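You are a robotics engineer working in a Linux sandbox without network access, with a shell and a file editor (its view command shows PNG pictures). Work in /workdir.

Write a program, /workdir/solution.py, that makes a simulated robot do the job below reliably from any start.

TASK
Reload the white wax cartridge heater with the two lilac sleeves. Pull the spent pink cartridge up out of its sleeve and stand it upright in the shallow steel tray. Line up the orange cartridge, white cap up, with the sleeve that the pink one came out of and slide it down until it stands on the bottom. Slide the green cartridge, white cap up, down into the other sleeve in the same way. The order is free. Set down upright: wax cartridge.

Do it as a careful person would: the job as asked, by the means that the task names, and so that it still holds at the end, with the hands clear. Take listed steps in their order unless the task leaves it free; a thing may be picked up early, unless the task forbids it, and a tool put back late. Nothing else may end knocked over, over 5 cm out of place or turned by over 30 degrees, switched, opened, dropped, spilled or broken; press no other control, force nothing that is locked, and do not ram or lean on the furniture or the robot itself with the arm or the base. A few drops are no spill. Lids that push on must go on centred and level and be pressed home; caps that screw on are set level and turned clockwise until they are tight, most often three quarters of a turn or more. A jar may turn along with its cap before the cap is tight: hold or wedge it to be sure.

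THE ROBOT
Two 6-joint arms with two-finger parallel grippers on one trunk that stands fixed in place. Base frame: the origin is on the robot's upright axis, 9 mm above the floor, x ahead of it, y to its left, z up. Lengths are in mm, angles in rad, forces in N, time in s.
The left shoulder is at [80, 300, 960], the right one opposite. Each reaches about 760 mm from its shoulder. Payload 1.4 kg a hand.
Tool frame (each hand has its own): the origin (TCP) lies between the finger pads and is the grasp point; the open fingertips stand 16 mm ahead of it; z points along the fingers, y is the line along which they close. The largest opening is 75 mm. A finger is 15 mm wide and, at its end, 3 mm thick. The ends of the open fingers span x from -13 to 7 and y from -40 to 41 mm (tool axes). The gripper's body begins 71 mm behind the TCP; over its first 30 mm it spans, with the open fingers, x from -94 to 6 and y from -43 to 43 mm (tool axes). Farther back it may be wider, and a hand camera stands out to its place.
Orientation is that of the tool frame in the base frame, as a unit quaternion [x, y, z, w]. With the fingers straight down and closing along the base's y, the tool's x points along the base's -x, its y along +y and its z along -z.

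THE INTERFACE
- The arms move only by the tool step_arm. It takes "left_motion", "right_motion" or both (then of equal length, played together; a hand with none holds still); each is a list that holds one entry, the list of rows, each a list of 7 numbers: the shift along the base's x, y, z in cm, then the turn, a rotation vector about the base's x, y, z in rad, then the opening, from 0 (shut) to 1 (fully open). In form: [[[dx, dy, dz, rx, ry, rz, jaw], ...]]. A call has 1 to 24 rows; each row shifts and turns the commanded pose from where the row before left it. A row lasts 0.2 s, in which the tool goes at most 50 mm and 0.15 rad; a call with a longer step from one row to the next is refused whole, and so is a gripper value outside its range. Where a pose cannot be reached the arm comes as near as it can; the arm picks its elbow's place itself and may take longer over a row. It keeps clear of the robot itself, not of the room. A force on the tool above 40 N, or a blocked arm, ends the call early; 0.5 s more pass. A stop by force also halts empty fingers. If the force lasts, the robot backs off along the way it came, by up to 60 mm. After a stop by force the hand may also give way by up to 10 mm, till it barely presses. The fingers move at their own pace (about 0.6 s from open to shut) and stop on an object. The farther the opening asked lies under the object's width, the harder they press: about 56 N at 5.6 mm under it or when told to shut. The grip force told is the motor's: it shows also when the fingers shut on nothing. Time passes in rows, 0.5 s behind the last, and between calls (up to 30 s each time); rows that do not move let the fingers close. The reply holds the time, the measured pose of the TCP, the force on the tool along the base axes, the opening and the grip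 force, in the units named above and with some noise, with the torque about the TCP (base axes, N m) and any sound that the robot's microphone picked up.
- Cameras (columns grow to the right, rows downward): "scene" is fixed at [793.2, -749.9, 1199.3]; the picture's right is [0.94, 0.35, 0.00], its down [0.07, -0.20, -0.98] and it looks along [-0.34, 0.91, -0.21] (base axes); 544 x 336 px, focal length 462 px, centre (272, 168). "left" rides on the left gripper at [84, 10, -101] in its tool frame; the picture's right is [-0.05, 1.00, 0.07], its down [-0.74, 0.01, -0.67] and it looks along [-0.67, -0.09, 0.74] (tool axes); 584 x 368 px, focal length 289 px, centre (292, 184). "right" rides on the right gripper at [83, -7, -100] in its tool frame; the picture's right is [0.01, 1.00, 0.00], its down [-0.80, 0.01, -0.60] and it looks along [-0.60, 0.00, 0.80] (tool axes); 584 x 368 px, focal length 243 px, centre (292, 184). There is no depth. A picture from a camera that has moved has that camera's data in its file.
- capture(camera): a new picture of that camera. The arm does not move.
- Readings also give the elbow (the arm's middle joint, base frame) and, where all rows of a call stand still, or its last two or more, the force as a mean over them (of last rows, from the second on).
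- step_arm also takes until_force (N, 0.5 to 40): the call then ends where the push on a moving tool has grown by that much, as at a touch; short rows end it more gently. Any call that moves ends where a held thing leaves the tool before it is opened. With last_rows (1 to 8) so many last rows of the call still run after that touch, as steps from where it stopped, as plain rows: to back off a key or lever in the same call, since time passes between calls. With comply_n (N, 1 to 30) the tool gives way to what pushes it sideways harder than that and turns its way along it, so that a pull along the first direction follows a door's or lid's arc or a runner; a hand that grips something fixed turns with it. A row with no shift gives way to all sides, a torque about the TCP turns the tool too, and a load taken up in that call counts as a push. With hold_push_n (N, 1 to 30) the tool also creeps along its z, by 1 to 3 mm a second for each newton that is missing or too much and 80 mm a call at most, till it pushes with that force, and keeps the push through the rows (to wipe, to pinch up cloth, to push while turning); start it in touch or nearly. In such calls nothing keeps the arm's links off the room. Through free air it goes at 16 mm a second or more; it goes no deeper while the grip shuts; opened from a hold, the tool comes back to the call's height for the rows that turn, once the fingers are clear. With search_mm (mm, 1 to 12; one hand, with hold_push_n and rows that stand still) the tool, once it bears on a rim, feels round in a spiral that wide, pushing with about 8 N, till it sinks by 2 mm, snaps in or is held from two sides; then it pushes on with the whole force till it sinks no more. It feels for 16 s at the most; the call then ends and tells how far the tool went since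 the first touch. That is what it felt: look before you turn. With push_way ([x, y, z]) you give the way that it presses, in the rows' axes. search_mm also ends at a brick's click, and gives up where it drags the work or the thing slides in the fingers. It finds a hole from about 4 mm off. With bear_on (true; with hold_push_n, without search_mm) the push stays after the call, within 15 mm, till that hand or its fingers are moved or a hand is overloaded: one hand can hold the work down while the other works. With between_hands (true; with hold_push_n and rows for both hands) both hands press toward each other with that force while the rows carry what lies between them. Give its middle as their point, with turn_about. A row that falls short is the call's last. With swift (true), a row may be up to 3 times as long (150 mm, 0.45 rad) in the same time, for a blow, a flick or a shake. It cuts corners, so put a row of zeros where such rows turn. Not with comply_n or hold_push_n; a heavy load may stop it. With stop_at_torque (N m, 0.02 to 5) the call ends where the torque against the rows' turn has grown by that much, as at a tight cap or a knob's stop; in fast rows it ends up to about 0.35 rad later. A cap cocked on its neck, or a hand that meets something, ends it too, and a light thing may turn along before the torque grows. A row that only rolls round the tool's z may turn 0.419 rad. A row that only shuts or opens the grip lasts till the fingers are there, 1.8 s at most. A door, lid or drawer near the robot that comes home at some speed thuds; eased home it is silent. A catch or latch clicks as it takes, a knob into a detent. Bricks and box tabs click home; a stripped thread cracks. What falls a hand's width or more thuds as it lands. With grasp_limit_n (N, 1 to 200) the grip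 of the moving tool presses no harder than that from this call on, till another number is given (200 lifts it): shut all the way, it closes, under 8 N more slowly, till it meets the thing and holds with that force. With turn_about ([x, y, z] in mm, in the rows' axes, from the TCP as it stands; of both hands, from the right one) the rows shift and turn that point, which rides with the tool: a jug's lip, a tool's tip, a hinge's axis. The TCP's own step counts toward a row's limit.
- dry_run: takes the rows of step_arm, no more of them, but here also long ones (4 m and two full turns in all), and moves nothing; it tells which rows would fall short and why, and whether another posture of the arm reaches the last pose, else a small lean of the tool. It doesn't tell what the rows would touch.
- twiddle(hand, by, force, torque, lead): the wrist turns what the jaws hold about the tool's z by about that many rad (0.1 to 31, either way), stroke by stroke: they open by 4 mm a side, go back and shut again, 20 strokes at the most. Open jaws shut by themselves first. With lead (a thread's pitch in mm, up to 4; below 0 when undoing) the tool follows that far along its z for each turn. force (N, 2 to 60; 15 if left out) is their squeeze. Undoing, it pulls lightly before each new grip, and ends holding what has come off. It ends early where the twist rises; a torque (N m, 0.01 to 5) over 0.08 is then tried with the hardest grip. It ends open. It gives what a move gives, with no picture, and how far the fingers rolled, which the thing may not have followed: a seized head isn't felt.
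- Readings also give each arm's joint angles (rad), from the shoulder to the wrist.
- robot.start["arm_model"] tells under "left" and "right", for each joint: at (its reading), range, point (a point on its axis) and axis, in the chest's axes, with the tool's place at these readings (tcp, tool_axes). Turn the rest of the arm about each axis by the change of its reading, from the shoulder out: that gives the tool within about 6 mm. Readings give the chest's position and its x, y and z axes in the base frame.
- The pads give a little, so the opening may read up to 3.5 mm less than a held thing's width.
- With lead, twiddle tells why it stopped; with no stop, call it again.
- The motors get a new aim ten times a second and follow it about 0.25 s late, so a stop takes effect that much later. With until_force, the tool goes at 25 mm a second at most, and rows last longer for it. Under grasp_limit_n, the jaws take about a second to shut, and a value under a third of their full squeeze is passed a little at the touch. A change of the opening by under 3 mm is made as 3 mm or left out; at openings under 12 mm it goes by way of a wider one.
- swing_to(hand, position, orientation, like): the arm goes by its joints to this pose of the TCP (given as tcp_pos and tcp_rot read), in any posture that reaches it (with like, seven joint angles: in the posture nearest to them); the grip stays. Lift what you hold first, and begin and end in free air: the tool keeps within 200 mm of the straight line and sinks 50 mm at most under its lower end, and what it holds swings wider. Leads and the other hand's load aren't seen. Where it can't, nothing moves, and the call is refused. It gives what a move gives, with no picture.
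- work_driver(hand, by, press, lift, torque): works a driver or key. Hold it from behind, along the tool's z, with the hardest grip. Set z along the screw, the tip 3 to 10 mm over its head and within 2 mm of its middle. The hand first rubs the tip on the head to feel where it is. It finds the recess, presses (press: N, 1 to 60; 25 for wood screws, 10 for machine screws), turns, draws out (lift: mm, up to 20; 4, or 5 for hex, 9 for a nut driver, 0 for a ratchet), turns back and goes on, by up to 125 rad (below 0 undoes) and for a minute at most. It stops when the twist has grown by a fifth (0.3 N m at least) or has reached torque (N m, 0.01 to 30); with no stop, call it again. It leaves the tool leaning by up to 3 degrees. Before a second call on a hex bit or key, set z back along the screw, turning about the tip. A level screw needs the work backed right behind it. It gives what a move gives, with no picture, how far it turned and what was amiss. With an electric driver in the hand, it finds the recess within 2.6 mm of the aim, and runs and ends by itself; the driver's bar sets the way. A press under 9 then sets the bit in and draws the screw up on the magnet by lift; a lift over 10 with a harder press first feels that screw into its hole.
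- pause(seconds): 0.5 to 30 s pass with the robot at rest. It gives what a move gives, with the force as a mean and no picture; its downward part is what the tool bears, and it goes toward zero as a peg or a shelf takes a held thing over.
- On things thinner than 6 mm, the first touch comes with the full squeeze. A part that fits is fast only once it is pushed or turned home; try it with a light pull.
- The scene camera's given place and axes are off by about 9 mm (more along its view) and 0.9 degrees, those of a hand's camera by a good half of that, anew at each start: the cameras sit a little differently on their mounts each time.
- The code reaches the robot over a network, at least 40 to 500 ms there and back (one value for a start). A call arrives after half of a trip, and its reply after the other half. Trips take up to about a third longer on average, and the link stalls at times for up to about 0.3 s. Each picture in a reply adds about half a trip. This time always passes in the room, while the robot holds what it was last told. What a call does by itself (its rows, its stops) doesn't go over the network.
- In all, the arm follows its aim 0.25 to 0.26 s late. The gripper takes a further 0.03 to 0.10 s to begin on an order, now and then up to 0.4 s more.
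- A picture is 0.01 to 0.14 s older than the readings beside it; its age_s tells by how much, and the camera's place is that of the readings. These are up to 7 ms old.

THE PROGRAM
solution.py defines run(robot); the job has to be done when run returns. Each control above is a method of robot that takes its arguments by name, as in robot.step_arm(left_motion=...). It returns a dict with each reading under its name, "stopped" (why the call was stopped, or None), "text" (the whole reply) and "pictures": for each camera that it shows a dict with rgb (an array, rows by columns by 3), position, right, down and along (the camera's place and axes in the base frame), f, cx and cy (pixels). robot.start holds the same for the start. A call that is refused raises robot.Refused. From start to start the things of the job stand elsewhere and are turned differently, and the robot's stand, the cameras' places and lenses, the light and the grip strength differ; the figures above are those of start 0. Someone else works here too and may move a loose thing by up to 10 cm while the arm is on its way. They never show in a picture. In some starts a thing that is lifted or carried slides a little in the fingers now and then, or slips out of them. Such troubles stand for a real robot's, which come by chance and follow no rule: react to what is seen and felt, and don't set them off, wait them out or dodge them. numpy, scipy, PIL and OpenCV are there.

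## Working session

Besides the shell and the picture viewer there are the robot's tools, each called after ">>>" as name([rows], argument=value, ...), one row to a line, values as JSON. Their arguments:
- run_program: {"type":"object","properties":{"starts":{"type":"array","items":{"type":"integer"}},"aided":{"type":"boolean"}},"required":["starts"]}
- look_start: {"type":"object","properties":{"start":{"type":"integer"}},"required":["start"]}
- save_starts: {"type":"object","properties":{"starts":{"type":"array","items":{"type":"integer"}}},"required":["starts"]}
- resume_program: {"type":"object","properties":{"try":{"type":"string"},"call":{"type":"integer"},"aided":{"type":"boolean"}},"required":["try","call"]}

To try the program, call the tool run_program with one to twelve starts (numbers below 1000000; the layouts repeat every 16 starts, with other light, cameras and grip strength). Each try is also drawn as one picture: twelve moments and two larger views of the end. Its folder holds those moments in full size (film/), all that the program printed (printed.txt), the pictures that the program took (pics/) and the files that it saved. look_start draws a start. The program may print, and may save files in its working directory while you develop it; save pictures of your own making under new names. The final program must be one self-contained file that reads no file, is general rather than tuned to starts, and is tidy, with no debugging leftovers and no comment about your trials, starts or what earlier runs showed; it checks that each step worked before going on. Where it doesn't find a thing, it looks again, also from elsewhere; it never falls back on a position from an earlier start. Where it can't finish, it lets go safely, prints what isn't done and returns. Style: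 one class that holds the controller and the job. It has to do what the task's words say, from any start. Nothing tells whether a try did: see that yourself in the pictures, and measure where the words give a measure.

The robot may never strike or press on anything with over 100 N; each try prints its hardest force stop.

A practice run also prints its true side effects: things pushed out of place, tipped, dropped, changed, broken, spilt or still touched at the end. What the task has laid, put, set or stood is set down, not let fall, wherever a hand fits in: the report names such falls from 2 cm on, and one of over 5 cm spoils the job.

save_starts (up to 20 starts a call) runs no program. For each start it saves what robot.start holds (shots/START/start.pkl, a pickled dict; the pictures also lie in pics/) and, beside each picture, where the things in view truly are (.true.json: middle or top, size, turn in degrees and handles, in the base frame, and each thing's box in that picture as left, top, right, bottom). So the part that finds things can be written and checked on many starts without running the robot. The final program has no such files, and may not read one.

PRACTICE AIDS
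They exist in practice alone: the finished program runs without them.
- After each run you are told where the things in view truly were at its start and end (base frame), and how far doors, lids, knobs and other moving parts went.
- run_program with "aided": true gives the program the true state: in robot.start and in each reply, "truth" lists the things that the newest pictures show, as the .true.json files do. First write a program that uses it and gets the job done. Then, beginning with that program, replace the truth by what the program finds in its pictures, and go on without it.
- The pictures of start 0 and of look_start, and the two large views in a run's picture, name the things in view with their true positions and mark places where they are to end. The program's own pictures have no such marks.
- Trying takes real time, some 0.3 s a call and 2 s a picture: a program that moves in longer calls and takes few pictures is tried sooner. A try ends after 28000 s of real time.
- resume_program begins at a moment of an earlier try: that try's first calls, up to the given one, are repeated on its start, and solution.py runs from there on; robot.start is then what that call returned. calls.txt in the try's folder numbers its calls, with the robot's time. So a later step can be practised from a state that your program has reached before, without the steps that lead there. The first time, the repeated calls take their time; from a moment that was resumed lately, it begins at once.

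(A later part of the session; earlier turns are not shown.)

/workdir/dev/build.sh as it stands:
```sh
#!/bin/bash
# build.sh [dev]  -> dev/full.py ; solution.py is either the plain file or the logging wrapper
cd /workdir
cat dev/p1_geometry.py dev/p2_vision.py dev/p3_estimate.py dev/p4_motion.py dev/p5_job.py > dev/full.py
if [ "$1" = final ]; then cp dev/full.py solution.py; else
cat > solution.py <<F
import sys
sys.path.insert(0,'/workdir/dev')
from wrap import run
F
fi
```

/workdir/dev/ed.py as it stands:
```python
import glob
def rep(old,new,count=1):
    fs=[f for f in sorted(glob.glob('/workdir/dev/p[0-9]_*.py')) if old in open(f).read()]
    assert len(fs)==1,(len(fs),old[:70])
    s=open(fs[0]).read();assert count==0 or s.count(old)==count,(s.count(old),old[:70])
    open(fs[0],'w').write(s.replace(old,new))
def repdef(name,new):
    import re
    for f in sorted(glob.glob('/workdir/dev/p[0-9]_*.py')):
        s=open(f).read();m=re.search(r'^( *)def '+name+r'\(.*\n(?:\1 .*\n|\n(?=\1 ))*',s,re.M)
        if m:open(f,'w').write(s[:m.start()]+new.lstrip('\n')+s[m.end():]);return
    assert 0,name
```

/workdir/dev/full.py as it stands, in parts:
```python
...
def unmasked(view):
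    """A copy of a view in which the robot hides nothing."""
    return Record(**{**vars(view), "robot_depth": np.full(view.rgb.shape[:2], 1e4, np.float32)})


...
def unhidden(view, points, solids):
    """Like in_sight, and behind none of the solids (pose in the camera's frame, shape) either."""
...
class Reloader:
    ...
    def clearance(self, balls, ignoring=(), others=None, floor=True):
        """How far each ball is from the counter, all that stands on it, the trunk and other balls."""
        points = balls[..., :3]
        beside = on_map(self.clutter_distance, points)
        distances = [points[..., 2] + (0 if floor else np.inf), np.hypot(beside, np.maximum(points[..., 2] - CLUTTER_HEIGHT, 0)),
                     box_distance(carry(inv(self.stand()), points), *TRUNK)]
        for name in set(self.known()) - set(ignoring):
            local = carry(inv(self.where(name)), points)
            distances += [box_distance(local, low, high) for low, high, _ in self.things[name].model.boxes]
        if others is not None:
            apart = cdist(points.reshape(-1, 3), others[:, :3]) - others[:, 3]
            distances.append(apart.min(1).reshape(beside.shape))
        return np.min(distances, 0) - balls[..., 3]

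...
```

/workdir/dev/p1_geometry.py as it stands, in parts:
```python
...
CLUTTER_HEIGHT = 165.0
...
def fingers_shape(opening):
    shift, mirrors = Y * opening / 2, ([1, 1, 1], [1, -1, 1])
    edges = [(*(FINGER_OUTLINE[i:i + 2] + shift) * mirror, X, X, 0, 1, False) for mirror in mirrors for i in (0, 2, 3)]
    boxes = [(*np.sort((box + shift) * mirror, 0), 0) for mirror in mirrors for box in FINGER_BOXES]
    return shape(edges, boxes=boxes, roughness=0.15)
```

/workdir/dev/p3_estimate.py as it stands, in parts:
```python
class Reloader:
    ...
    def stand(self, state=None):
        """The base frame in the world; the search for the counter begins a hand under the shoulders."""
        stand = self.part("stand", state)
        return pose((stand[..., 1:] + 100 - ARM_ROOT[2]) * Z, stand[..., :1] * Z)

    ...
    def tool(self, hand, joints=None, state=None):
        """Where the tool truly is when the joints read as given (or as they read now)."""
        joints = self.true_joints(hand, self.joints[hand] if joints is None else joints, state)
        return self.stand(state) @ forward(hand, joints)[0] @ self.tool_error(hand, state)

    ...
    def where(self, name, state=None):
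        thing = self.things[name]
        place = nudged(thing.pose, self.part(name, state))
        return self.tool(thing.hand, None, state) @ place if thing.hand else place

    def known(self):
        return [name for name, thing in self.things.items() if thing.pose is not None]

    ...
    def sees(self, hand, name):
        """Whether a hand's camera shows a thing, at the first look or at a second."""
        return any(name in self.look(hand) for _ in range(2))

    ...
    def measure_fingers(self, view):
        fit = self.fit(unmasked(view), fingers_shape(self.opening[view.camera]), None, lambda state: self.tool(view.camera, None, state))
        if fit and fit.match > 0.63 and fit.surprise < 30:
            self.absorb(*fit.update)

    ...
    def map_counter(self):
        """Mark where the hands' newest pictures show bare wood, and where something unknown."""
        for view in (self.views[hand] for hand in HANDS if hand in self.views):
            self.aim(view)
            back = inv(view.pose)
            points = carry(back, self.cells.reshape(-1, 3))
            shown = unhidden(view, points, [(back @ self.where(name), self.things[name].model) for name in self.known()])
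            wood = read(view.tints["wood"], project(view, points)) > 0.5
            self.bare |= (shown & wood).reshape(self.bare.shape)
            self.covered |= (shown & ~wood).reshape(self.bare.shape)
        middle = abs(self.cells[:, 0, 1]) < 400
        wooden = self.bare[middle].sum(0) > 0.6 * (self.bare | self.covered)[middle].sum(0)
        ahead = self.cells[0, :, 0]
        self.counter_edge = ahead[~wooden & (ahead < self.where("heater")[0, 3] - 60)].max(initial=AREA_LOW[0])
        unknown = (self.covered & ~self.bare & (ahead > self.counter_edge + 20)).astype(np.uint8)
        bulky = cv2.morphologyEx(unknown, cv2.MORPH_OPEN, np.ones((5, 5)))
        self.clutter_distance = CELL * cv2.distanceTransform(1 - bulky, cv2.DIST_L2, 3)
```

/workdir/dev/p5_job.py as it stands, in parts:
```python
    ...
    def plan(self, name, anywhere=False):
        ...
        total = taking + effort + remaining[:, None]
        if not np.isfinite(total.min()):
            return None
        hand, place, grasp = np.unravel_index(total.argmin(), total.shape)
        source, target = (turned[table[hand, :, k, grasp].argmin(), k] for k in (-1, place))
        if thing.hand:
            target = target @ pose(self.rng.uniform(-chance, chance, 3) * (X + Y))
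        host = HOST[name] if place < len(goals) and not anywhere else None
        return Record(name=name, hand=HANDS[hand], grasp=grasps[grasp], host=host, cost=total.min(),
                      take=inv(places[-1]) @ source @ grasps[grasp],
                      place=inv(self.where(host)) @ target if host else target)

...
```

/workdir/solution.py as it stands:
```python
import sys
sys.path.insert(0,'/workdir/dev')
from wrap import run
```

```bash
cd /workdir && ls shots | tr '\n' ' '; python - <<'E'
import json,glob,collections
S=collections.defaultdict(set)
for f in glob.glob('shots/*/pics/*.true.json')+glob.glob('shots/*/*.true.json'):
    d=json.load(open(f))
    for t in (d if isinstance(d,list) else d.get('things',[])):
        if isinstance(t,dict) and 'size' in t: S[t['name']].add(tuple(t['size']))
for k,v in S.items():print(k,len(v),sorted(v)[:3],sorted(v)[-1])
E
```

```text
0 1 10 11 12 13 14 15 16 17 18 19 2 20 21 22 23 24 25 26 27 28 29 3 30 31 32 33 34 35 4 5 6 7 8 9 rose wax cartridge 1 [(50.0, 23.0, 134.0)] (50.0, 23.0, 134.0)
kidney tray 2 [(166.0, 86.0), (180.0, 100.0, 20.0)] (180.0, 100.0, 20.0)
honey wax cartridge 1 [(50.0, 23.0, 134.0)] (50.0, 23.0, 134.0)
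left cartridge sleeve 1 [(56.0, 29.0)] (56.0, 29.0)
aloe wax cartridge 1 [(50.0, 23.0, 134.0)] (50.0, 23.0, 134.0)
right cartridge sleeve 1 [(56.0, 29.0)] (56.0, 29.0)
wax cartridge heater 1 [(156.0, 105.0, 132.0)] (156.0, 105.0, 132.0)
water jug 1 [(137.0, 96.0, 125.0)] (137.0, 96.0, 125.0)
ultrasonic skin scrubber 1 [(40.0, 18.0, 155.0)] (40.0, 18.0, 155.0)
teal mask bowl 1 [(116.0, 116.0, 66.0)] (116.0, 116.0, 66.0)
open clay mask pot 1 [(72.0, 72.0, 40.0)] (72.0, 72.0, 40.0)
mask brush 1 [(167.0, 28.0, 13.0)] (167.0, 28.0, 13.0)
silicone practice pad 1 [(170.0, 110.0, 14.0)] (170.0, 110.0, 14.0)
honey wax tin 1 [(101.0, 101.0, 88.0)] (101.0, 101.0, 88.0)
pink mask bowl 1 [(104.0, 104.0, 61.0)] (104.0, 104.0, 61.0)
wax bead cup 1 [(72.0, 68.0, 85.0)] (72.0, 68.0, 85.0)
mask spatula 1 [(170.0, 25.0, 12.0)] (170.0, 25.0, 12.0)
```

```bash
cd /workdir/dev && python - <<'E'
from ed import *
rep('''        fit = self.fit(unmasked(view), fingers_shape(self.opening[view.camera]), None, lambda state: self.tool(view.camera, None, state))
''','''        """Correct a camera's place on its hand by the fingers that it sees."""
        hand = view.camera
        fit = self.fit(unmasked(view), self.fingers[hand], None, lambda state: self.tool(hand, None, state))
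''')
rep('''            shown = unhidden(view, points, [(back @ self.where(name), self.things[name].model) for name in self.known()])
''','''            solids = [(back @ self.where(name), self.things[name].model) for name in self.known()]
            shown = unhidden(view, points, solids)
''')
rep('''        distances = [points[..., 2] + (0 if floor else np.inf), np.hypot(beside, np.maximum(points[..., 2] - CLUTTER_HEIGHT, 0)),
''','''        distances = [points[..., 2] + (0 if floor else np.inf),
                     np.hypot(beside, np.maximum(points[..., 2] - CLUTTER_HEIGHT, 0)),
''')
rep('host=host, cost=total.min(),','host=host,')
rep('''"""The base frame in the world; the search for the counter begins a hand under the shoulders."""''','''"""The base frame in the world. The counter's height is measured, from 100 mm under the shoulders on."""''')
E
./build.sh; awk 'length>120{print FILENAME":"FNR": "length}' p*.py; cat fault.txt
```

```text
Dev
```

```bash
cd /workdir/dev && ./build.sh final && cd .. && python -c "import solution; print('ok')" && wc solution.py && grep -n "open(\|truth\|pickle" solution.py
```

```text
ok
 1393  9032 75238 solution.py
```

>>> run_program(starts=[1000,1001,1002,1003,1004,1005,1006,1007,1008,1009,1010,1011], aided=false)

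```text
start 1000: the program ran to its end; ended at 368 s after 243 calls; force stops 0; side effects: none; picture: runs/016_start1000/film.png
truly, at the start (base frame, mm): rose wax cartridge middle [600.0, -99.0, 992.0], turned -92.0 degrees; kidney tray top [640.0, 52.0, 870.0], turned 6.0 degrees; honey wax cartridge middle [660.0, 220.0, 934.0], turned 70.0 degrees; aloe wax cartridge middle [644.0, -343.0, 934.0], turned -118.0 degrees; right cartridge sleeve top [598.0, -171.0, 925.0], turned -92.0 degrees; wax cartridge heater switch middle [521.0, -83.0, 893.0], turned to -0.0 degrees (shut 0.0, open 50.0); wax cartridge heater middle [584.0, -135.0, 933.0], turned -92.0 degrees; kidney tray middle [640.0, 52.0, 877.0], turned 6.0 degrees; wax cartridge heater cord middle [751.0, -193.0, 882.0]; teal mask bowl middle [799.0, -248.0, 900.0], turned -56.0 degrees; top tool drawer middle [670.0, 43.0, 713.0], slid to 0.0 (shut 0.0, open 336.0); silicone practice pad middle [826.0, 329.0, 874.0], turned -92.0 degrees
truly, at the end (base frame, mm): rose wax cartridge middle [643.0, 55.0, 938.0], turned -74.0 degrees; kidney tray top [640.0, 52.0, 870.0], turned 6.0 degrees; honey wax cartridge middle [603.0, -98.0, 992.0], turned 88.0 degrees; left cartridge sleeve top [600.0, -99.0, 925.0], turned -92.0 degrees; aloe wax cartridge middle [599.0, -172.0, 992.0], turned -92.0 degrees; right cartridge sleeve top [598.0, -171.0, 925.0], turned -92.0 degrees; wax cartridge heater switch middle [521.0, -83.0, 893.0], turned to -0.0 degrees (shut 0.0, open 50.0); wax cartridge heater middle [584.0, -135.0, 933.0], turned -92.0 degrees; kidney tray middle [640.0, 52.0, 877.0], turned 6.0 degrees
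truly, parts that move: wax cartridge heater switch turns from 0 (shut) to 50 (open) degrees: -0 at the start, -0 to -0 on the way, -0 at the end; top tool drawer slides from 0 (shut) to 336 (open) mm: 0 at the start, 0 to 0 on the way, 0 at the end; ultrasonic skin scrubber power button slides from 0 (shut) to 4 (open) mm: -0 at the start, -0 to -0 on the way, -0 at the end; vortex mixer switch turns from 0 (shut) to 50 (open) degrees: -0 at the start, -0 to -0 on the way, -0 at the end; wax tin heater dial turns from 0 (shut) to 180 (open) degrees: 0 at the start, 0 to 0 on the way, 0 at the end
The heater is reloaded and the spent cartridge stands in the tray.

start 1001: the program ran to its end; ended at 396 s after 225 calls; force stops 0; side effects: none; picture: runs/016_start1001/film.png
truly, at the start (base frame, mm): rose wax cartridge middle [592.0, -96.0, 976.0], turned -93.0 degrees; kidney tray top [643.0, 53.0, 855.0], turned 10.0 degrees; honey wax cartridge middle [521.0, 294.0, 918.0], turned -7.0 degrees; left cartridge sleeve top [592.0, -96.0, 910.0], turned -93.0 degrees; aloe wax cartridge middle [629.0, -378.0, 918.0], turned 28.0 degrees; wax cartridge heater middle [575.0, -131.0, 918.0], turned -93.0 degrees; wax cartridge heater switch middle [513.0, -78.0, 877.0], turned to -0.0 degrees (shut 0.0, open 50.0); wax cartridge heater cord middle [739.0, -196.0, 864.0]; water jug middle [574.0, -632.0, 914.0], turned 87.0 degrees; teal mask bowl middle [790.0, -252.0, 884.0], turned 7.0 degrees; open clay mask pot middle [799.0, -374.0, 872.0], turned -93.0 degrees; kidney tray middle [643.0, 53.0, 862.0], turned 10.0 degrees; wax bead cup middle [793.0, -484.0, 894.0], turned -3.0 degrees
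truly, at the end (base frame, mm): rose wax cartridge middle [647.0, 53.0, 922.0], turned -69.0 degrees; kidney tray top [643.0, 53.0, 855.0], turned 10.0 degrees; honey wax cartridge middle [594.0, -95.0, 976.0], turned -94.0 degrees; left cartridge sleeve top [592.0, -96.0, 910.0], turned -93.0 degrees; aloe wax cartridge middle [589.0, -167.0, 976.0], turned 87.0 degrees; right cartridge sleeve top [588.0, -168.0, 910.0], turned -93.0 degrees; wax cartridge heater switch middle [513.0, -78.0, 877.0], turned to -0.0 degrees (shut 0.0, open 50.0); wax cartridge heater middle [575.0, -131.0, 918.0], turned -93.0 degrees; kidney tray middle [643.0, 53.0, 862.0], turned 10.0 degrees
truly, parts that move: wax cartridge heater switch turns from 0 (shut) to 50 (open) degrees: -0 at the start, -0 to -0 on the way, -0 at the end; ultrasonic skin scrubber power button slides from 0 (shut) to 4 (open) mm: -0 at the start, -0 to -0 on the way, -0 at the end; top tool drawer slides from 0 (shut) to 336 (open) mm: 0 at the start, 0 to 0 on the way, 0 at the end; vortex mixer switch turns from 0 (shut) to 50 (open) degrees: -0 at the start, -0 to -0 on the way, -0 at the end; bench scale tare button slides from 0 (shut) to 2 (open) mm: -0 at the start, -0 to -0 on the way, -0 at the end
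The heater is reloaded and the spent cartridge stands in the tray.

start 1002: the program ran to its end; ended at 278 s after 200 calls; force stops 0; side effects: none; picture: runs/016_start1002/film.png
truly, at the start (base frame, mm): rose wax cartridge middle [573.0, 46.0, 986.0], turned -84.0 degrees; kidney tray top [593.0, 202.0, 864.0], turned 3.0 degrees; honey wax cartridge middle [625.0, 402.0, 928.0], turned 58.0 degrees; aloe wax cartridge middle [551.0, -252.0, 928.0], turned 138.0 degrees; right cartridge sleeve top [581.0, -25.0, 919.0], turned -84.0 degrees; kidney tray middle [593.0, 202.0, 871.0], turned 3.0 degrees; water jug middle [643.0, -486.0, 923.0], turned 96.0 degrees; top tool drawer middle [623.0, 197.0, 706.0], slid to 0.0 (shut 0.0, open 336.0); wax cartridge heater middle [561.0, 9.0, 927.0], turned -84.0 degrees; ultrasonic skin scrubber middle [756.0, 322.0, 938.0], turned -84.0 degrees; silicone practice pad middle [738.0, 501.0, 868.0], turned -84.0 degrees; pink mask bowl middle [796.0, 199.0, 891.0], turned -19.0 degrees; wax cartridge heater cord middle [735.0, -30.0, 872.0]; wax bead cup middle [834.0, -303.0, 903.0], turned 6.0 degrees; open clay mask pot middle [822.0, -194.0, 881.0], turned -84.0 degrees; second tool drawer middle [623.0, 197.0, 526.0], slid to 0.0 (shut 0.0, open 336.0)
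truly, at the end (base frame, mm): rose wax cartridge middle [596.0, 198.0, 932.0], turned -137.0 degrees; kidney tray top [593.0, 202.0, 864.0], turned 3.0 degrees; honey wax cartridge middle [575.0, 44.0, 986.0], turned 98.0 degrees; left cartridge sleeve top [573.0, 46.0, 919.0], turned -84.0 degrees; aloe wax cartridge middle [583.0, -25.0, 986.0], turned 96.0 degrees; right cartridge sleeve top [581.0, -25.0, 919.0], turned -84.0 degrees; wax cartridge heater middle [561.0, 9.0, 927.0], turned -84.0 degrees; wax cartridge heater switch middle [492.0, 51.0, 886.0], turned to -0.0 degrees (shut 0.0, open 50.0); kidney tray middle [593.0, 202.0, 871.0], turned 3.0 degrees
truly, parts that move: top tool drawer slides from 0 (shut) to 336 (open) mm: 0 at the start, 0 to 0 on the way, 0 at the end; second tool drawer slides from 0 (shut) to 336 (open) mm: 0 at the start, 0 to 0 on the way, 0 at the end; oil cupboard door turns from 0 (shut) to 105 (open) degrees: 0 at the start, 0 to 0 on the way, 0 at the end; wax cartridge heater switch turns from 0 (shut) to 50 (open) degrees: -0 at the start, -0 to -0 on the way, -0 at the end; ultrasonic skin scrubber power button slides from 0 (shut) to 4 (open) mm: -0 at the start, -0 to -0 on the way, -0 at the end; bench scale tare button slides from 0 (shut) to 2 (open) mm: -0 at the start, -0 to -0 on the way, -0 at the end; vortex mixer switch turns from 0 (shut) to 50 (open) degrees: -0 at the start, -0 to -0 on the way, -0 at the end; wax tin heater dial turns from 0 (shut) to 180 (open) degrees: 0 at the start, 0 to 0 on the way, 0 at the end
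The heater is reloaded and the spent cartridge stands in the tray.

start 1003: the program ran to its end; ended at 312 s after 245 calls; force stops 0; side effects: none; picture: runs/016_start1003/film.png
truly, at the start (base frame, mm): rose wax cartridge middle [568.0, -133.0, 992.0], turned -95.0 degrees; kidney tray top [615.0, 2.0, 871.0], turned 10.0 degrees; honey wax cartridge middle [543.0, 167.0, 934.0], turned -24.0 degrees; left cartridge sleeve top [568.0, -133.0, 926.0], turned -95.0 degrees; aloe wax cartridge middle [650.0, -374.0, 934.0], turned -9.0 degrees; wax cartridge heater middle [549.0, -168.0, 934.0], turned -95.0 degrees; wax cartridge heater switch middle [490.0, -112.0, 893.0], turned to -0.0 degrees (shut 0.0, open 50.0); wax cartridge heater cord middle [716.0, -232.0, 887.0]; teal mask bowl middle [753.0, -289.0, 900.0], turned -49.0 degrees; kidney tray middle [615.0, 2.0, 878.0], turned 10.0 degrees; water jug middle [530.0, -669.0, 930.0], turned 85.0 degrees; open clay mask pot middle [764.0, -419.0, 888.0], turned -95.0 degrees; wax bead cup middle [754.0, -528.0, 910.0], turned -5.0 degrees; top tool drawer middle [648.0, 4.0, 713.0], slid to 0.0 (shut 0.0, open 336.0); mask brush middle [816.0, -196.0, 874.0], turned -11.0 degrees; mask spatula middle [815.0, -147.0, 874.0], turned -5.0 degrees
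truly, at the end (base frame, mm): rose wax cartridge middle [622.0, 4.0, 938.0], turned -90.0 degrees; kidney tray top [615.0, 2.0, 871.0], turned 10.0 degrees; honey wax cartridge middle [569.0, -133.0, 992.0], turned -96.0 degrees; left cartridge sleeve top [568.0, -133.0, 926.0], turned -95.0 degrees; aloe wax cartridge middle [564.0, -205.0, 992.0], turned 85.0 degrees; right cartridge sleeve top [562.0, -205.0, 926.0], turned -95.0 degrees; wax cartridge heater switch middle [490.0, -112.0, 893.0], turned to -0.0 degrees (shut 0.0, open 50.0); wax cartridge heater middle [549.0, -168.0, 934.0], turned -95.0 degrees; kidney tray middle [615.0, 2.0, 878.0], turned 10.0 degrees
truly, parts that move: wax cartridge heater switch turns from 0 (shut) to 50 (open) degrees: -0 at the start, -0 to -0 on the way, -0 at the end; top tool drawer slides from 0 (shut) to 336 (open) mm: 0 at the start, 0 to 0 on the way, 0 at the end; ultrasonic skin scrubber power button slides from 0 (shut) to 4 (open) mm: -0 at the start, -0 to -0 on the way, -0 at the end; bench scale tare button slides from 0 (shut) to 2 (open) mm: -0 at the start, -0 to -0 on the way, -0 at the end
Setback: the right arm was stopped: stopped in row 10 (right hand): the held thing left the tool; the commanded pose is now the measured one.
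Setback: the right hand holds nothing.
The heater is reloaded and the spent cartridge stands in the tray.

start 1004: the program ran to its end; ended at 236 s after 188 calls; force stops 0; side effects: none; picture: runs/016_start1004/film.png
truly, at the start (base frame, mm): rose wax cartridge middle [620.0, 28.0, 994.0], turned -85.0 degrees; kidney tray top [629.0, 182.0, 872.0], turned -4.0 degrees; honey wax cartridge middle [707.0, 285.0, 936.0], turned -131.0 degrees; left cartridge sleeve top [620.0, 28.0, 927.0], turned -85.0 degrees; aloe wax cartridge middle [558.0, -295.0, 936.0], turned 94.0 degrees; right cartridge sleeve top [627.0, -44.0, 927.0], turned -85.0 degrees; kidney tray middle [629.0, 182.0, 879.0], turned -4.0 degrees; water jug middle [683.0, -505.0, 932.0], turned 95.0 degrees; top tool drawer middle [673.0, 177.0, 714.0], slid to 0.0 (shut 0.0, open 336.0); wax cartridge heater middle [608.0, -9.0, 935.0], turned -85.0 degrees; ultrasonic skin scrubber middle [807.0, 301.0, 947.0], turned -85.0 degrees; silicone practice pad middle [792.0, 480.0, 876.0], turned -85.0 degrees
truly, at the end (base frame, mm): rose wax cartridge middle [633.0, 181.0, 940.0], turned -125.0 degrees; kidney tray top [629.0, 182.0, 872.0], turned -4.0 degrees; honey wax cartridge middle [619.0, 27.0, 994.0], turned -84.0 degrees; left cartridge sleeve top [620.0, 28.0, 927.0], turned -85.0 degrees; aloe wax cartridge middle [628.0, -45.0, 994.0], turned 95.0 degrees; right cartridge sleeve top [627.0, -44.0, 927.0], turned -85.0 degrees; wax cartridge heater switch middle [540.0, 34.0, 895.0], turned to -0.0 degrees (shut 0.0, open 50.0); wax cartridge heater middle [608.0, -9.0, 935.0], turned -85.0 degrees; kidney tray middle [629.0, 182.0, 879.0],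 turned -4.0 degrees
truly, parts that move: top tool drawer slides from 0 (shut) to 336 (open) mm: 0 at the start, 0 to 0 on the way, 0 at the end; wax cartridge heater switch turns from 0 (shut) to 50 (open) degrees: -0 at the start, -0 to -0 on the way, -0 at the end; ultrasonic skin scrubber power button slides from 0 (shut) to 4 (open) mm: -0 at the start, -0 to -0 on the way, -0 at the end; vortex mixer switch turns from 0 (shut) to 50 (open) degrees: -0 at the start, -0 to -0 on the way, -0 at the end
The heater is reloaded and the spent cartridge stands in the tray.

start 1005: the program ran to its end; ended at 363 s after 214 calls; force stops 0; side effects: none; picture: runs/016_start1005/film.png
truly, at the start (base frame, mm): rose wax cartridge middle [554.0, -100.0, 977.0], turned -92.0 degrees; kidney tray top [591.0, 56.0, 855.0], turned -17.0 degrees; honey wax cartridge middle [631.0, 226.0, 919.0], turned 147.0 degrees; left cartridge sleeve top [554.0, -100.0, 910.0], turned -92.0 degrees; aloe wax cartridge middle [465.0, -389.0, 919.0], turned -122.0 degrees; wax cartridge heater switch middle [474.0, -83.0, 878.0], turned to -0.0 degrees (shut 0.0, open 50.0); wax cartridge heater middle [537.0, -135.0, 918.0], turned -92.0 degrees; kidney tray middle [591.0, 56.0, 862.0], turned -17.0 degrees; top tool drawer middle [624.0, 42.0, 697.0], slid to 0.0 (shut 0.0, open 336.0); ultrasonic skin scrubber power button middle [761.0, 148.0, 944.0], slid to -0.0 (shut 0.0, open 4.0); ultrasonic skin scrubber middle [773.0, 148.0, 929.0], turned -92.0 degrees; water jug middle [549.0, -636.0, 915.0], turned 88.0 degrees; wax cartridge heater cord middle [707.0, -186.0, 875.0]; teal mask bowl middle [725.0, -242.0, 885.0], turned 33.0 degrees
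truly, at the end (base frame, mm): rose wax cartridge middle [594.0, 59.0, 923.0], turned -77.0 degrees; kidney tray top [591.0, 56.0, 855.0], turned -17.0 degrees; honey wax cartridge middle [556.0, -98.0, 977.0], turned 88.0 degrees; left cartridge sleeve top [554.0, -100.0, 910.0], turned -92.0 degrees; aloe wax cartridge middle [555.0, -169.0, 977.0], turned -91.0 degrees; right cartridge sleeve top [552.0, -171.0, 910.0], turned -92.0 degrees; wax cartridge heater switch middle [474.0, -83.0, 878.0], turned to -0.0 degrees (shut 0.0, open 50.0); wax cartridge heater middle [537.0, -135.0, 918.0], turned -92.0 degrees; kidney tray middle [591.0, 56.0, 862.0], turned -17.0 degrees; wax cartridge heater cord middle [707.0, -186.0, 875.0]
truly, parts that move: wax cartridge heater switch turns from 0 (shut) to 50 (open) degrees: -0 at the start, -0 to -0 on the way, -0 at the end; top tool drawer slides from 0 (shut) to 336 (open) mm: 0 at the start, 0 to 0 on the way, 0 at the end; ultrasonic skin scrubber power button slides from 0 (shut) to 4 (open) mm: -0 at the start, -0 to -0 on the way, -0 at the end; bench scale tare button slides from 0 (shut) to 2 (open) mm: -0 at the start, -0 to -0 on the way, -0 at the end; wax tin heater dial turns from 0 (shut) to 180 (open) degrees: 0 at the start, 0 to 0 on the way, 0 at the end
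The heater is reloaded and the spent cartridge stands in the tray.

start 1006: the program ran to its end; ended at 283 s after 201 calls; force stops 0; side effects: none; picture: runs/016_start1006/film.png
truly, at the start (base frame, mm): rose wax cartridge middle [593.0, -75.0, 985.0], turned -92.0 degrees; kidney tray top [635.0, 56.0, 863.0], turned -15.0 degrees; honey wax cartridge middle [731.0, 214.0, 927.0], turned -105.0 degrees; aloe wax cartridge middle [591.0, -269.0, 927.0], turned 98.0 degrees; right cartridge sleeve top [590.0, -147.0, 918.0], turned -92.0 degrees; wax cartridge heater middle [576.0, -110.0, 926.0], turned -92.0 degrees; kidney tray middle [635.0, 56.0, 870.0], turned -15.0 degrees; water jug middle [582.0, -612.0, 922.0], turned 88.0 degrees; wax cartridge heater cord middle [745.0, -168.0, 879.0]; teal mask bowl middle [784.0, -227.0, 893.0], turned -40.0 degrees; top tool drawer middle [665.0, 66.0, 705.0], slid to 0.0 (shut 0.0, open 336.0); open clay mask pot middle [803.0, -350.0, 880.0], turned -92.0 degrees; silicone practice pad middle [825.0, 350.0, 867.0], turned -92.0 degrees; wax bead cup middle [799.0, -460.0, 902.0], turned -2.0 degrees; ultrasonic skin scrubber middle [815.0, 170.0, 937.0], turned -92.0 degrees
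truly, at the end (base frame, mm): rose wax cartridge middle [627.0, 59.0, 931.0], turned -86.0 degrees; kidney tray top [635.0, 56.0, 863.0], turned -15.0 degrees; honey wax cartridge middle [590.0, -76.0, 985.0], turned -92.0 degrees; left cartridge sleeve top [593.0, -75.0, 918.0], turned -92.0 degrees; aloe wax cartridge middle [592.0, -148.0, 985.0], turned 87.0 degrees; right cartridge sleeve top [590.0, -147.0, 918.0], turned -92.0 degrees; wax cartridge heater switch middle [513.0, -58.0, 885.0], turned to -0.0 degrees (shut 0.0, open 50.0); wax cartridge heater middle [576.0, -110.0, 926.0], turned -92.0 degrees; kidney tray middle [635.0, 56.0, 870.0], turned -15.0 degrees
truly, parts that move: top tool drawer slides from 0 (shut) to 336 (open) mm: 0 at the start, 0 to 0 on the way, 0 at the end; wax cartridge heater switch turns from 0 (shut) to 50 (open) degrees: -0 at the start, -0 to -0 on the way, -0 at the end; ultrasonic skin scrubber power button slides from 0 (shut) to 4 (open) mm: -0 at the start, -0 to -0 on the way, -0 at the end
Setback: the orange cartridge met something on its way down.
The heater is reloaded and the spent cartridge stands in the tray.

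start 1007: the program ran to its end; ended at 509 s after 302 calls; force stops 0; side effects: none; picture: runs/016_start1007/film.png
truly, at the start (base frame, mm): rose wax cartridge middle [563.0, -65.0, 977.0], turned -89.0 degrees; kidney tray top [584.0, 70.0, 855.0], turned 1.0 degrees; honey wax cartridge middle [653.0, 305.0, 919.0], turned -83.0 degrees; aloe wax cartridge middle [489.0, -232.0, 919.0], turned -26.0 degrees; right cartridge sleeve top [564.0, -137.0, 910.0], turned -89.0 degrees; kidney tray middle [584.0, 70.0, 862.0], turned 1.0 degrees; wax cartridge heater switch middle [483.0, -53.0, 878.0], turned to -0.0 degrees (shut 0.0, open 50.0); wax cartridge heater middle [548.0, -102.0, 918.0], turned -89.0 degrees; top tool drawer middle [626.0, 80.0, 697.0], slid to 0.0 (shut 0.0, open 336.0); silicone practice pad middle [769.0, 372.0, 859.0], turned -89.0 degrees; ultrasonic skin scrubber middle [770.0, 192.0, 929.0], turned -89.0 degrees; water jug middle [585.0, -602.0, 915.0], turned 91.0 degrees; wax cartridge heater cord middle [715.0, -143.0, 874.0]
truly, at the end (base frame, mm): rose wax cartridge middle [587.0, 70.0, 923.0], turned -78.0 degrees; kidney tray top [584.0, 70.0, 855.0], turned 1.0 degrees; honey wax cartridge middle [561.0, -68.0, 977.0], turned -88.0 degrees; left cartridge sleeve top [563.0, -65.0, 910.0], turned -89.0 degrees; aloe wax cartridge middle [566.0, -135.0, 977.0], turned -88.0 degrees; right cartridge sleeve top [564.0, -137.0, 910.0], turned -89.0 degrees; wax cartridge heater switch middle [483.0, -53.0, 878.0], turned to -0.0 degrees (shut 0.0, open 50.0); wax cartridge heater middle [548.0, -102.0, 918.0], turned -89.0 degrees; kidney tray middle [584.0, 70.0, 862.0], turned 1.0 degrees
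truly, parts that move: wax cartridge heater switch turns from 0 (shut) to 50 (open) degrees: -0 at the start, -0 to -0 on the way, -0 at the end; top tool drawer slides from 0 (shut) to 336 (open) mm: 0 at the start, 0 to 0 on the way, 0 at the end; ultrasonic skin scrubber power button slides from 0 (shut) to 4 (open) mm: -0 at the start, -0 to -0 on the way, -0 at the end; wax tin heater dial turns from 0 (shut) to 180 (open) degrees: 0 at the start, 0 to 0 on the way, 0 at the end
Setback: the right hand holds nothing.
Setback: the green cartridge met something on its way down.
Setback: the orange cartridge slid in the fingers and was set back.
Setback: the orange cartridge met something on its way down.
The heater is reloaded and the spent cartridge stands in the tray.

start 1008: the program ran to its end; ended at 304 s after 232 calls; force stops 0; side effects: none; picture: runs/016_start1008/film.png
truly, at the start (base frame, mm): rose wax cartridge middle [592.0, -62.0, 975.0], turned -94.0 degrees; kidney tray top [622.0, 76.0, 854.0], turned 3.0 degrees; honey wax cartridge middle [683.0, 238.0, 917.0], turned -44.0 degrees; left cartridge sleeve top [592.0, -62.0, 909.0], turned -94.0 degrees; aloe wax cartridge middle [647.0, -268.0, 917.0], turned -122.0 degrees; right cartridge sleeve top [588.0, -134.0, 909.0], turned -94.0 degrees; wax cartridge heater middle [574.0, -97.0, 917.0], turned -94.0 degrees; wax cartridge heater switch middle [513.0, -43.0, 876.0], turned to -0.0 degrees (shut 0.0, open 50.0); kidney tray middle [622.0, 76.0, 861.0], turned 3.0 degrees; water jug middle [570.0, -599.0, 913.0], turned 86.0 degrees; wax cartridge heater cord middle [738.0, -168.0, 861.0]; top tool drawer middle [667.0, 77.0, 696.0], slid to 0.0 (shut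 0.0, open 336.0); open clay mask pot middle [797.0, -342.0, 871.0], turned -94.0 degrees; wax bead cup middle [790.0, -452.0, 893.0], turned -4.0 degrees; teal mask bowl middle [822.0, -217.0, 883.0], turned -13.0 degrees; ultrasonic skin scrubber middle [820.0, 178.0, 928.0], turned -94.0 degrees
truly, at the end (base frame, mm): rose wax cartridge middle [626.0, 79.0, 921.0], turned -76.0 degrees; kidney tray top [622.0, 76.0, 854.0], turned 3.0 degrees; honey wax cartridge middle [594.0, -61.0, 975.0], turned -94.0 degrees; left cartridge sleeve top [592.0, -62.0, 909.0], turned -93.0 degrees; aloe wax cartridge middle [590.0, -133.0, 975.0], turned -94.0 degrees; right cartridge sleeve top [588.0, -134.0, 909.0], turned -93.0 degrees; wax cartridge heater switch middle [513.0, -44.0, 876.0], turned to -0.0 degrees (shut 0.0, open 50.0); wax cartridge heater middle [574.0, -97.0, 917.0], turned -93.0 degrees; kidney tray middle [622.0, 76.0, 861.0], turned 3.0 degrees
truly, parts that move: wax cartridge heater switch turns from 0 (shut) to 50 (open) degrees: -0 at the start, -0 to -0 on the way, -0 at the end; top tool drawer slides from 0 (shut) to 336 (open) mm: 0 at the start, 0 to 0 on the way, 0 at the end; ultrasonic skin scrubber power button slides from 0 (shut) to 4 (open) mm: -0 at the start, -0 to -0 on the way, -0 at the end; vortex mixer switch turns from 0 (shut) to 50 (open) degrees: -0 at the start, -0 to -0 on the way, -0 at the end; wax tin heater dial turns from 0 (shut) to 180 (open) degrees: 0 at the start, 0 to 0 on the way, 0 at the end
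The heater is reloaded and the spent cartridge stands in the tray.

start 1009: the program ran to its end; ended at 296 s after 210 calls; force stops 0; side effects: none; picture: runs/016_start1009/film.png
truly, at the start (base frame, mm): rose wax cartridge middle [613.0, -25.0, 981.0], turned -88.0 degrees; kidney tray top [634.0, 120.0, 860.0], turned -17.0 degrees; honey wax cartridge middle [558.0, 244.0, 923.0], turned -142.0 degrees; left cartridge sleeve top [613.0, -25.0, 915.0], turned -88.0 degrees; aloe wax cartridge middle [678.0, -265.0, 923.0], turned -63.0 degrees; right cartridge sleeve top [616.0, -97.0, 915.0], turned -88.0 degrees; kidney tray middle [634.0, 120.0, 867.0], turned -17.0 degrees; wax cartridge heater middle [599.0, -62.0, 923.0], turned -88.0 degrees; water jug middle [646.0, -561.0, 919.0], turned 92.0 degrees; top tool drawer middle [673.0, 121.0, 702.0], slid to 0.0 (shut 0.0, open 336.0); teal mask bowl middle [780.0, -149.0, 889.0], turned -50.0 degrees; ultrasonic skin scrubber middle [815.0, 237.0, 934.0], turned -88.0 degrees; silicone practice pad middle [810.0, 417.0, 864.0], turned -88.0 degrees; wax cartridge heater cord middle [779.0, -99.0, 870.0]; pink mask bowl middle [817.0, 136.0, 887.0], turned -30.0 degrees
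truly, at the end (base frame, mm): rose wax cartridge middle [618.0, 129.0, 927.0], turned -67.0 degrees; kidney tray top [634.0, 120.0, 860.0], turned -17.0 degrees; honey wax cartridge middle [612.0, -28.0, 981.0], turned -87.0 degrees; left cartridge sleeve top [613.0, -25.0, 915.0], turned -88.0 degrees; aloe wax cartridge middle [616.0, -97.0, 981.0], turned -88.0 degrees; right cartridge sleeve top [616.0, -97.0, 915.0], turned -88.0 degrees; wax cartridge heater switch middle [532.0, -14.0, 882.0], turned to -0.0 degrees (shut 0.0, open 50.0); wax cartridge heater middle [599.0, -62.0, 923.0], turned -88.0 degrees; kidney tray middle [634.0, 120.0, 867.0], turned -17.0 degrees
truly, parts that move: top tool drawer slides from 0 (shut) to 336 (open) mm: 0 at the start, 0 to 0 on the way, 0 at the end; wax cartridge heater switch turns from 0 (shut) to 50 (open) degrees: -0 at the start, -0 to -0 on the way, -0 at the end; ultrasonic skin scrubber power button slides from 0 (shut) to 4 (open) mm: -0 at the start, -0 to -0 on the way, -0 at the end; bench scale tare button slides from 0 (shut) to 2 (open) mm: -0 at the start, -0 to -0 on the way, -0 at the end; vortex mixer switch turns from 0 (shut) to 50 (open) degrees: -0 at the start, -0 to -0 on the way, -0 at the end
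The heater is reloaded and the spent cartridge stands in the tray.

start 1010: the program ran to its end; ended at 321 s after 257 calls; force stops 0; side effects: none; picture: runs/016_start1010/film.png
truly, at the start (base frame, mm): rose wax cartridge middle [582.0, -85.0, 986.0], turned -97.0 degrees; kidney tray top [629.0, 49.0, 864.0], turned -24.0 degrees; honey wax cartridge middle [721.0, 227.0, 928.0], turned -116.0 degrees; left cartridge sleeve top [582.0, -85.0, 919.0], turned -97.0 degrees; aloe wax cartridge middle [604.0, -253.0, 928.0], turned -160.0 degrees; right cartridge sleeve top [574.0, -156.0, 919.0], turned -97.0 degrees; wax cartridge heater middle [563.0, -119.0, 927.0], turned -97.0 degrees; wax cartridge heater switch middle [505.0, -62.0, 887.0], turned to -0.0 degrees (shut 0.0, open 50.0); water jug middle [533.0, -619.0, 924.0], turned 83.0 degrees; kidney tray middle [629.0, 49.0, 871.0], turned -24.0 degrees; wax cartridge heater cord middle [722.0, -198.0, 872.0]; open clay mask pot middle [772.0, -375.0, 881.0], turned -97.0 degrees; teal mask bowl middle [791.0, -256.0, 894.0], turned -7.0 degrees; top tool drawer middle [665.0, 50.0, 707.0], slid to 0.0 (shut 0.0, open 336.0); wax bead cup middle [760.0, -484.0, 904.0], turned -7.0 degrees; ultrasonic skin scrubber power button middle [810.0, 144.0, 953.0], slid to -0.0 (shut 0.0, open 4.0)
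truly, at the end (base frame, mm): rose wax cartridge middle [633.0, 49.0, 932.0], turned -85.0 degrees; kidney tray top [629.0, 49.0, 864.0], turned -24.0 degrees; honey wax cartridge middle [583.0, -87.0, 986.0], turned -96.0 degrees; left cartridge sleeve top [582.0, -85.0, 919.0], turned -97.0 degrees; aloe wax cartridge middle [577.0, -155.0, 986.0], turned 83.0 degrees; right cartridge sleeve top [574.0, -156.0, 919.0], turned -97.0 degrees; wax cartridge heater middle [563.0, -119.0, 927.0], turned -97.0 degrees; wax cartridge heater switch middle [505.0, -62.0, 887.0], turned to -0.0 degrees (shut 0.0, open 50.0); kidney tray middle [629.0, 49.0, 871.0], turned -24.0 degrees
truly, parts that move: wax cartridge heater switch turns from 0 (shut) to 50 (open) degrees: -0 at the start, -0 to -0 on the way, -0 at the end; top tool drawer slides from 0 (shut) to 336 (open) mm: 0 at the start, 0 to 0 on the way, 0 at the end; ultrasonic skin scrubber power button slides from 0 (shut) to 4 (open) mm: -0 at the start, -0 to -0 on the way, -0 at the end; bench scale tare button slides from 0 (shut) to 2 (open) mm: -0 at the start, -0 to -0 on the way, -0 at the end; wax tin heater dial turns from 0 (shut) to 180 (open) degrees: 0 at the start, 0 to 0 on the way, 0 at the end
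The heater is reloaded and the spent cartridge stands in the tray.

start 1011: the program ran to its end; ended at 441 s after 257 calls; force stops 0; side effects: none; picture: runs/016_start1011/film.png
truly, at the start (base frame, mm): rose wax cartridge middle [632.0, -37.0, 976.0], turned -89.0 degrees; kidney tray top [666.0, 119.0, 854.0], turned -17.0 degrees; honey wax cartridge middle [542.0, 354.0, 918.0], turned 180.0 degrees; aloe wax cartridge middle [634.0, -200.0, 918.0], turned -38.0 degrees; right cartridge sleeve top [633.0, -109.0, 909.0], turned -89.0 degrees; wax cartridge heater switch middle [552.0, -25.0, 877.0], turned to -0.0 degrees (shut 0.0, open 50.0); wax cartridge heater middle [617.0, -73.0, 917.0], turned -89.0 degrees; kidney tray middle [666.0, 119.0, 861.0], turned -17.0 degrees; water jug middle [656.0, -573.0, 914.0], turned 91.0 degrees; top tool drawer middle [695.0, 108.0, 697.0], slid to 0.0 (shut 0.0, open 336.0); wax cartridge heater cord middle [785.0, -124.0, 866.0]; ultrasonic skin scrubber middle [838.0, 222.0, 929.0], turned -89.0 degrees
truly, at the end (base frame, mm): rose wax cartridge middle [652.0, 124.0, 922.0], turned -58.0 degrees; kidney tray top [666.0, 119.0, 854.0], turned -17.0 degrees; honey wax cartridge middle [634.0, -39.0, 976.0], turned 92.0 degrees; left cartridge sleeve top [632.0, -37.0, 909.0], turned -89.0 degrees; aloe wax cartridge middle [634.0, -108.0, 976.0], turned -88.0 degrees; right cartridge sleeve top [633.0, -109.0, 909.0], turned -89.0 degrees; wax cartridge heater switch middle [552.0, -25.0, 877.0], turned to -0.0 degrees (shut 0.0, open 50.0); wax cartridge heater middle [617.0, -73.0, 917.0], turned -89.0 degrees; kidney tray middle [666.0, 119.0, 861.0], turned -17.0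 degrees
truly, parts that move: wax cartridge heater switch turns from 0 (shut) to 50 (open) degrees: -0 at the start, -0 to -0 on the way, -0 at the end; top tool drawer slides from 0 (shut) to 336 (open) mm: 0 at the start, 0 to 0 on the way, 0 at the end; ultrasonic skin scrubber power button slides from 0 (shut) to 4 (open) mm: -0 at the start, -0 to -0 on the way, -0 at the end; wax tin heater dial turns from 0 (shut) to 180 (open) degrees: 0 at the start, 0 to 0 on the way, 0 at the end
Setback: the orange cartridge slid in the fingers and was set back.
The heater is reloaded and the spent cartridge stands in the tray.
```

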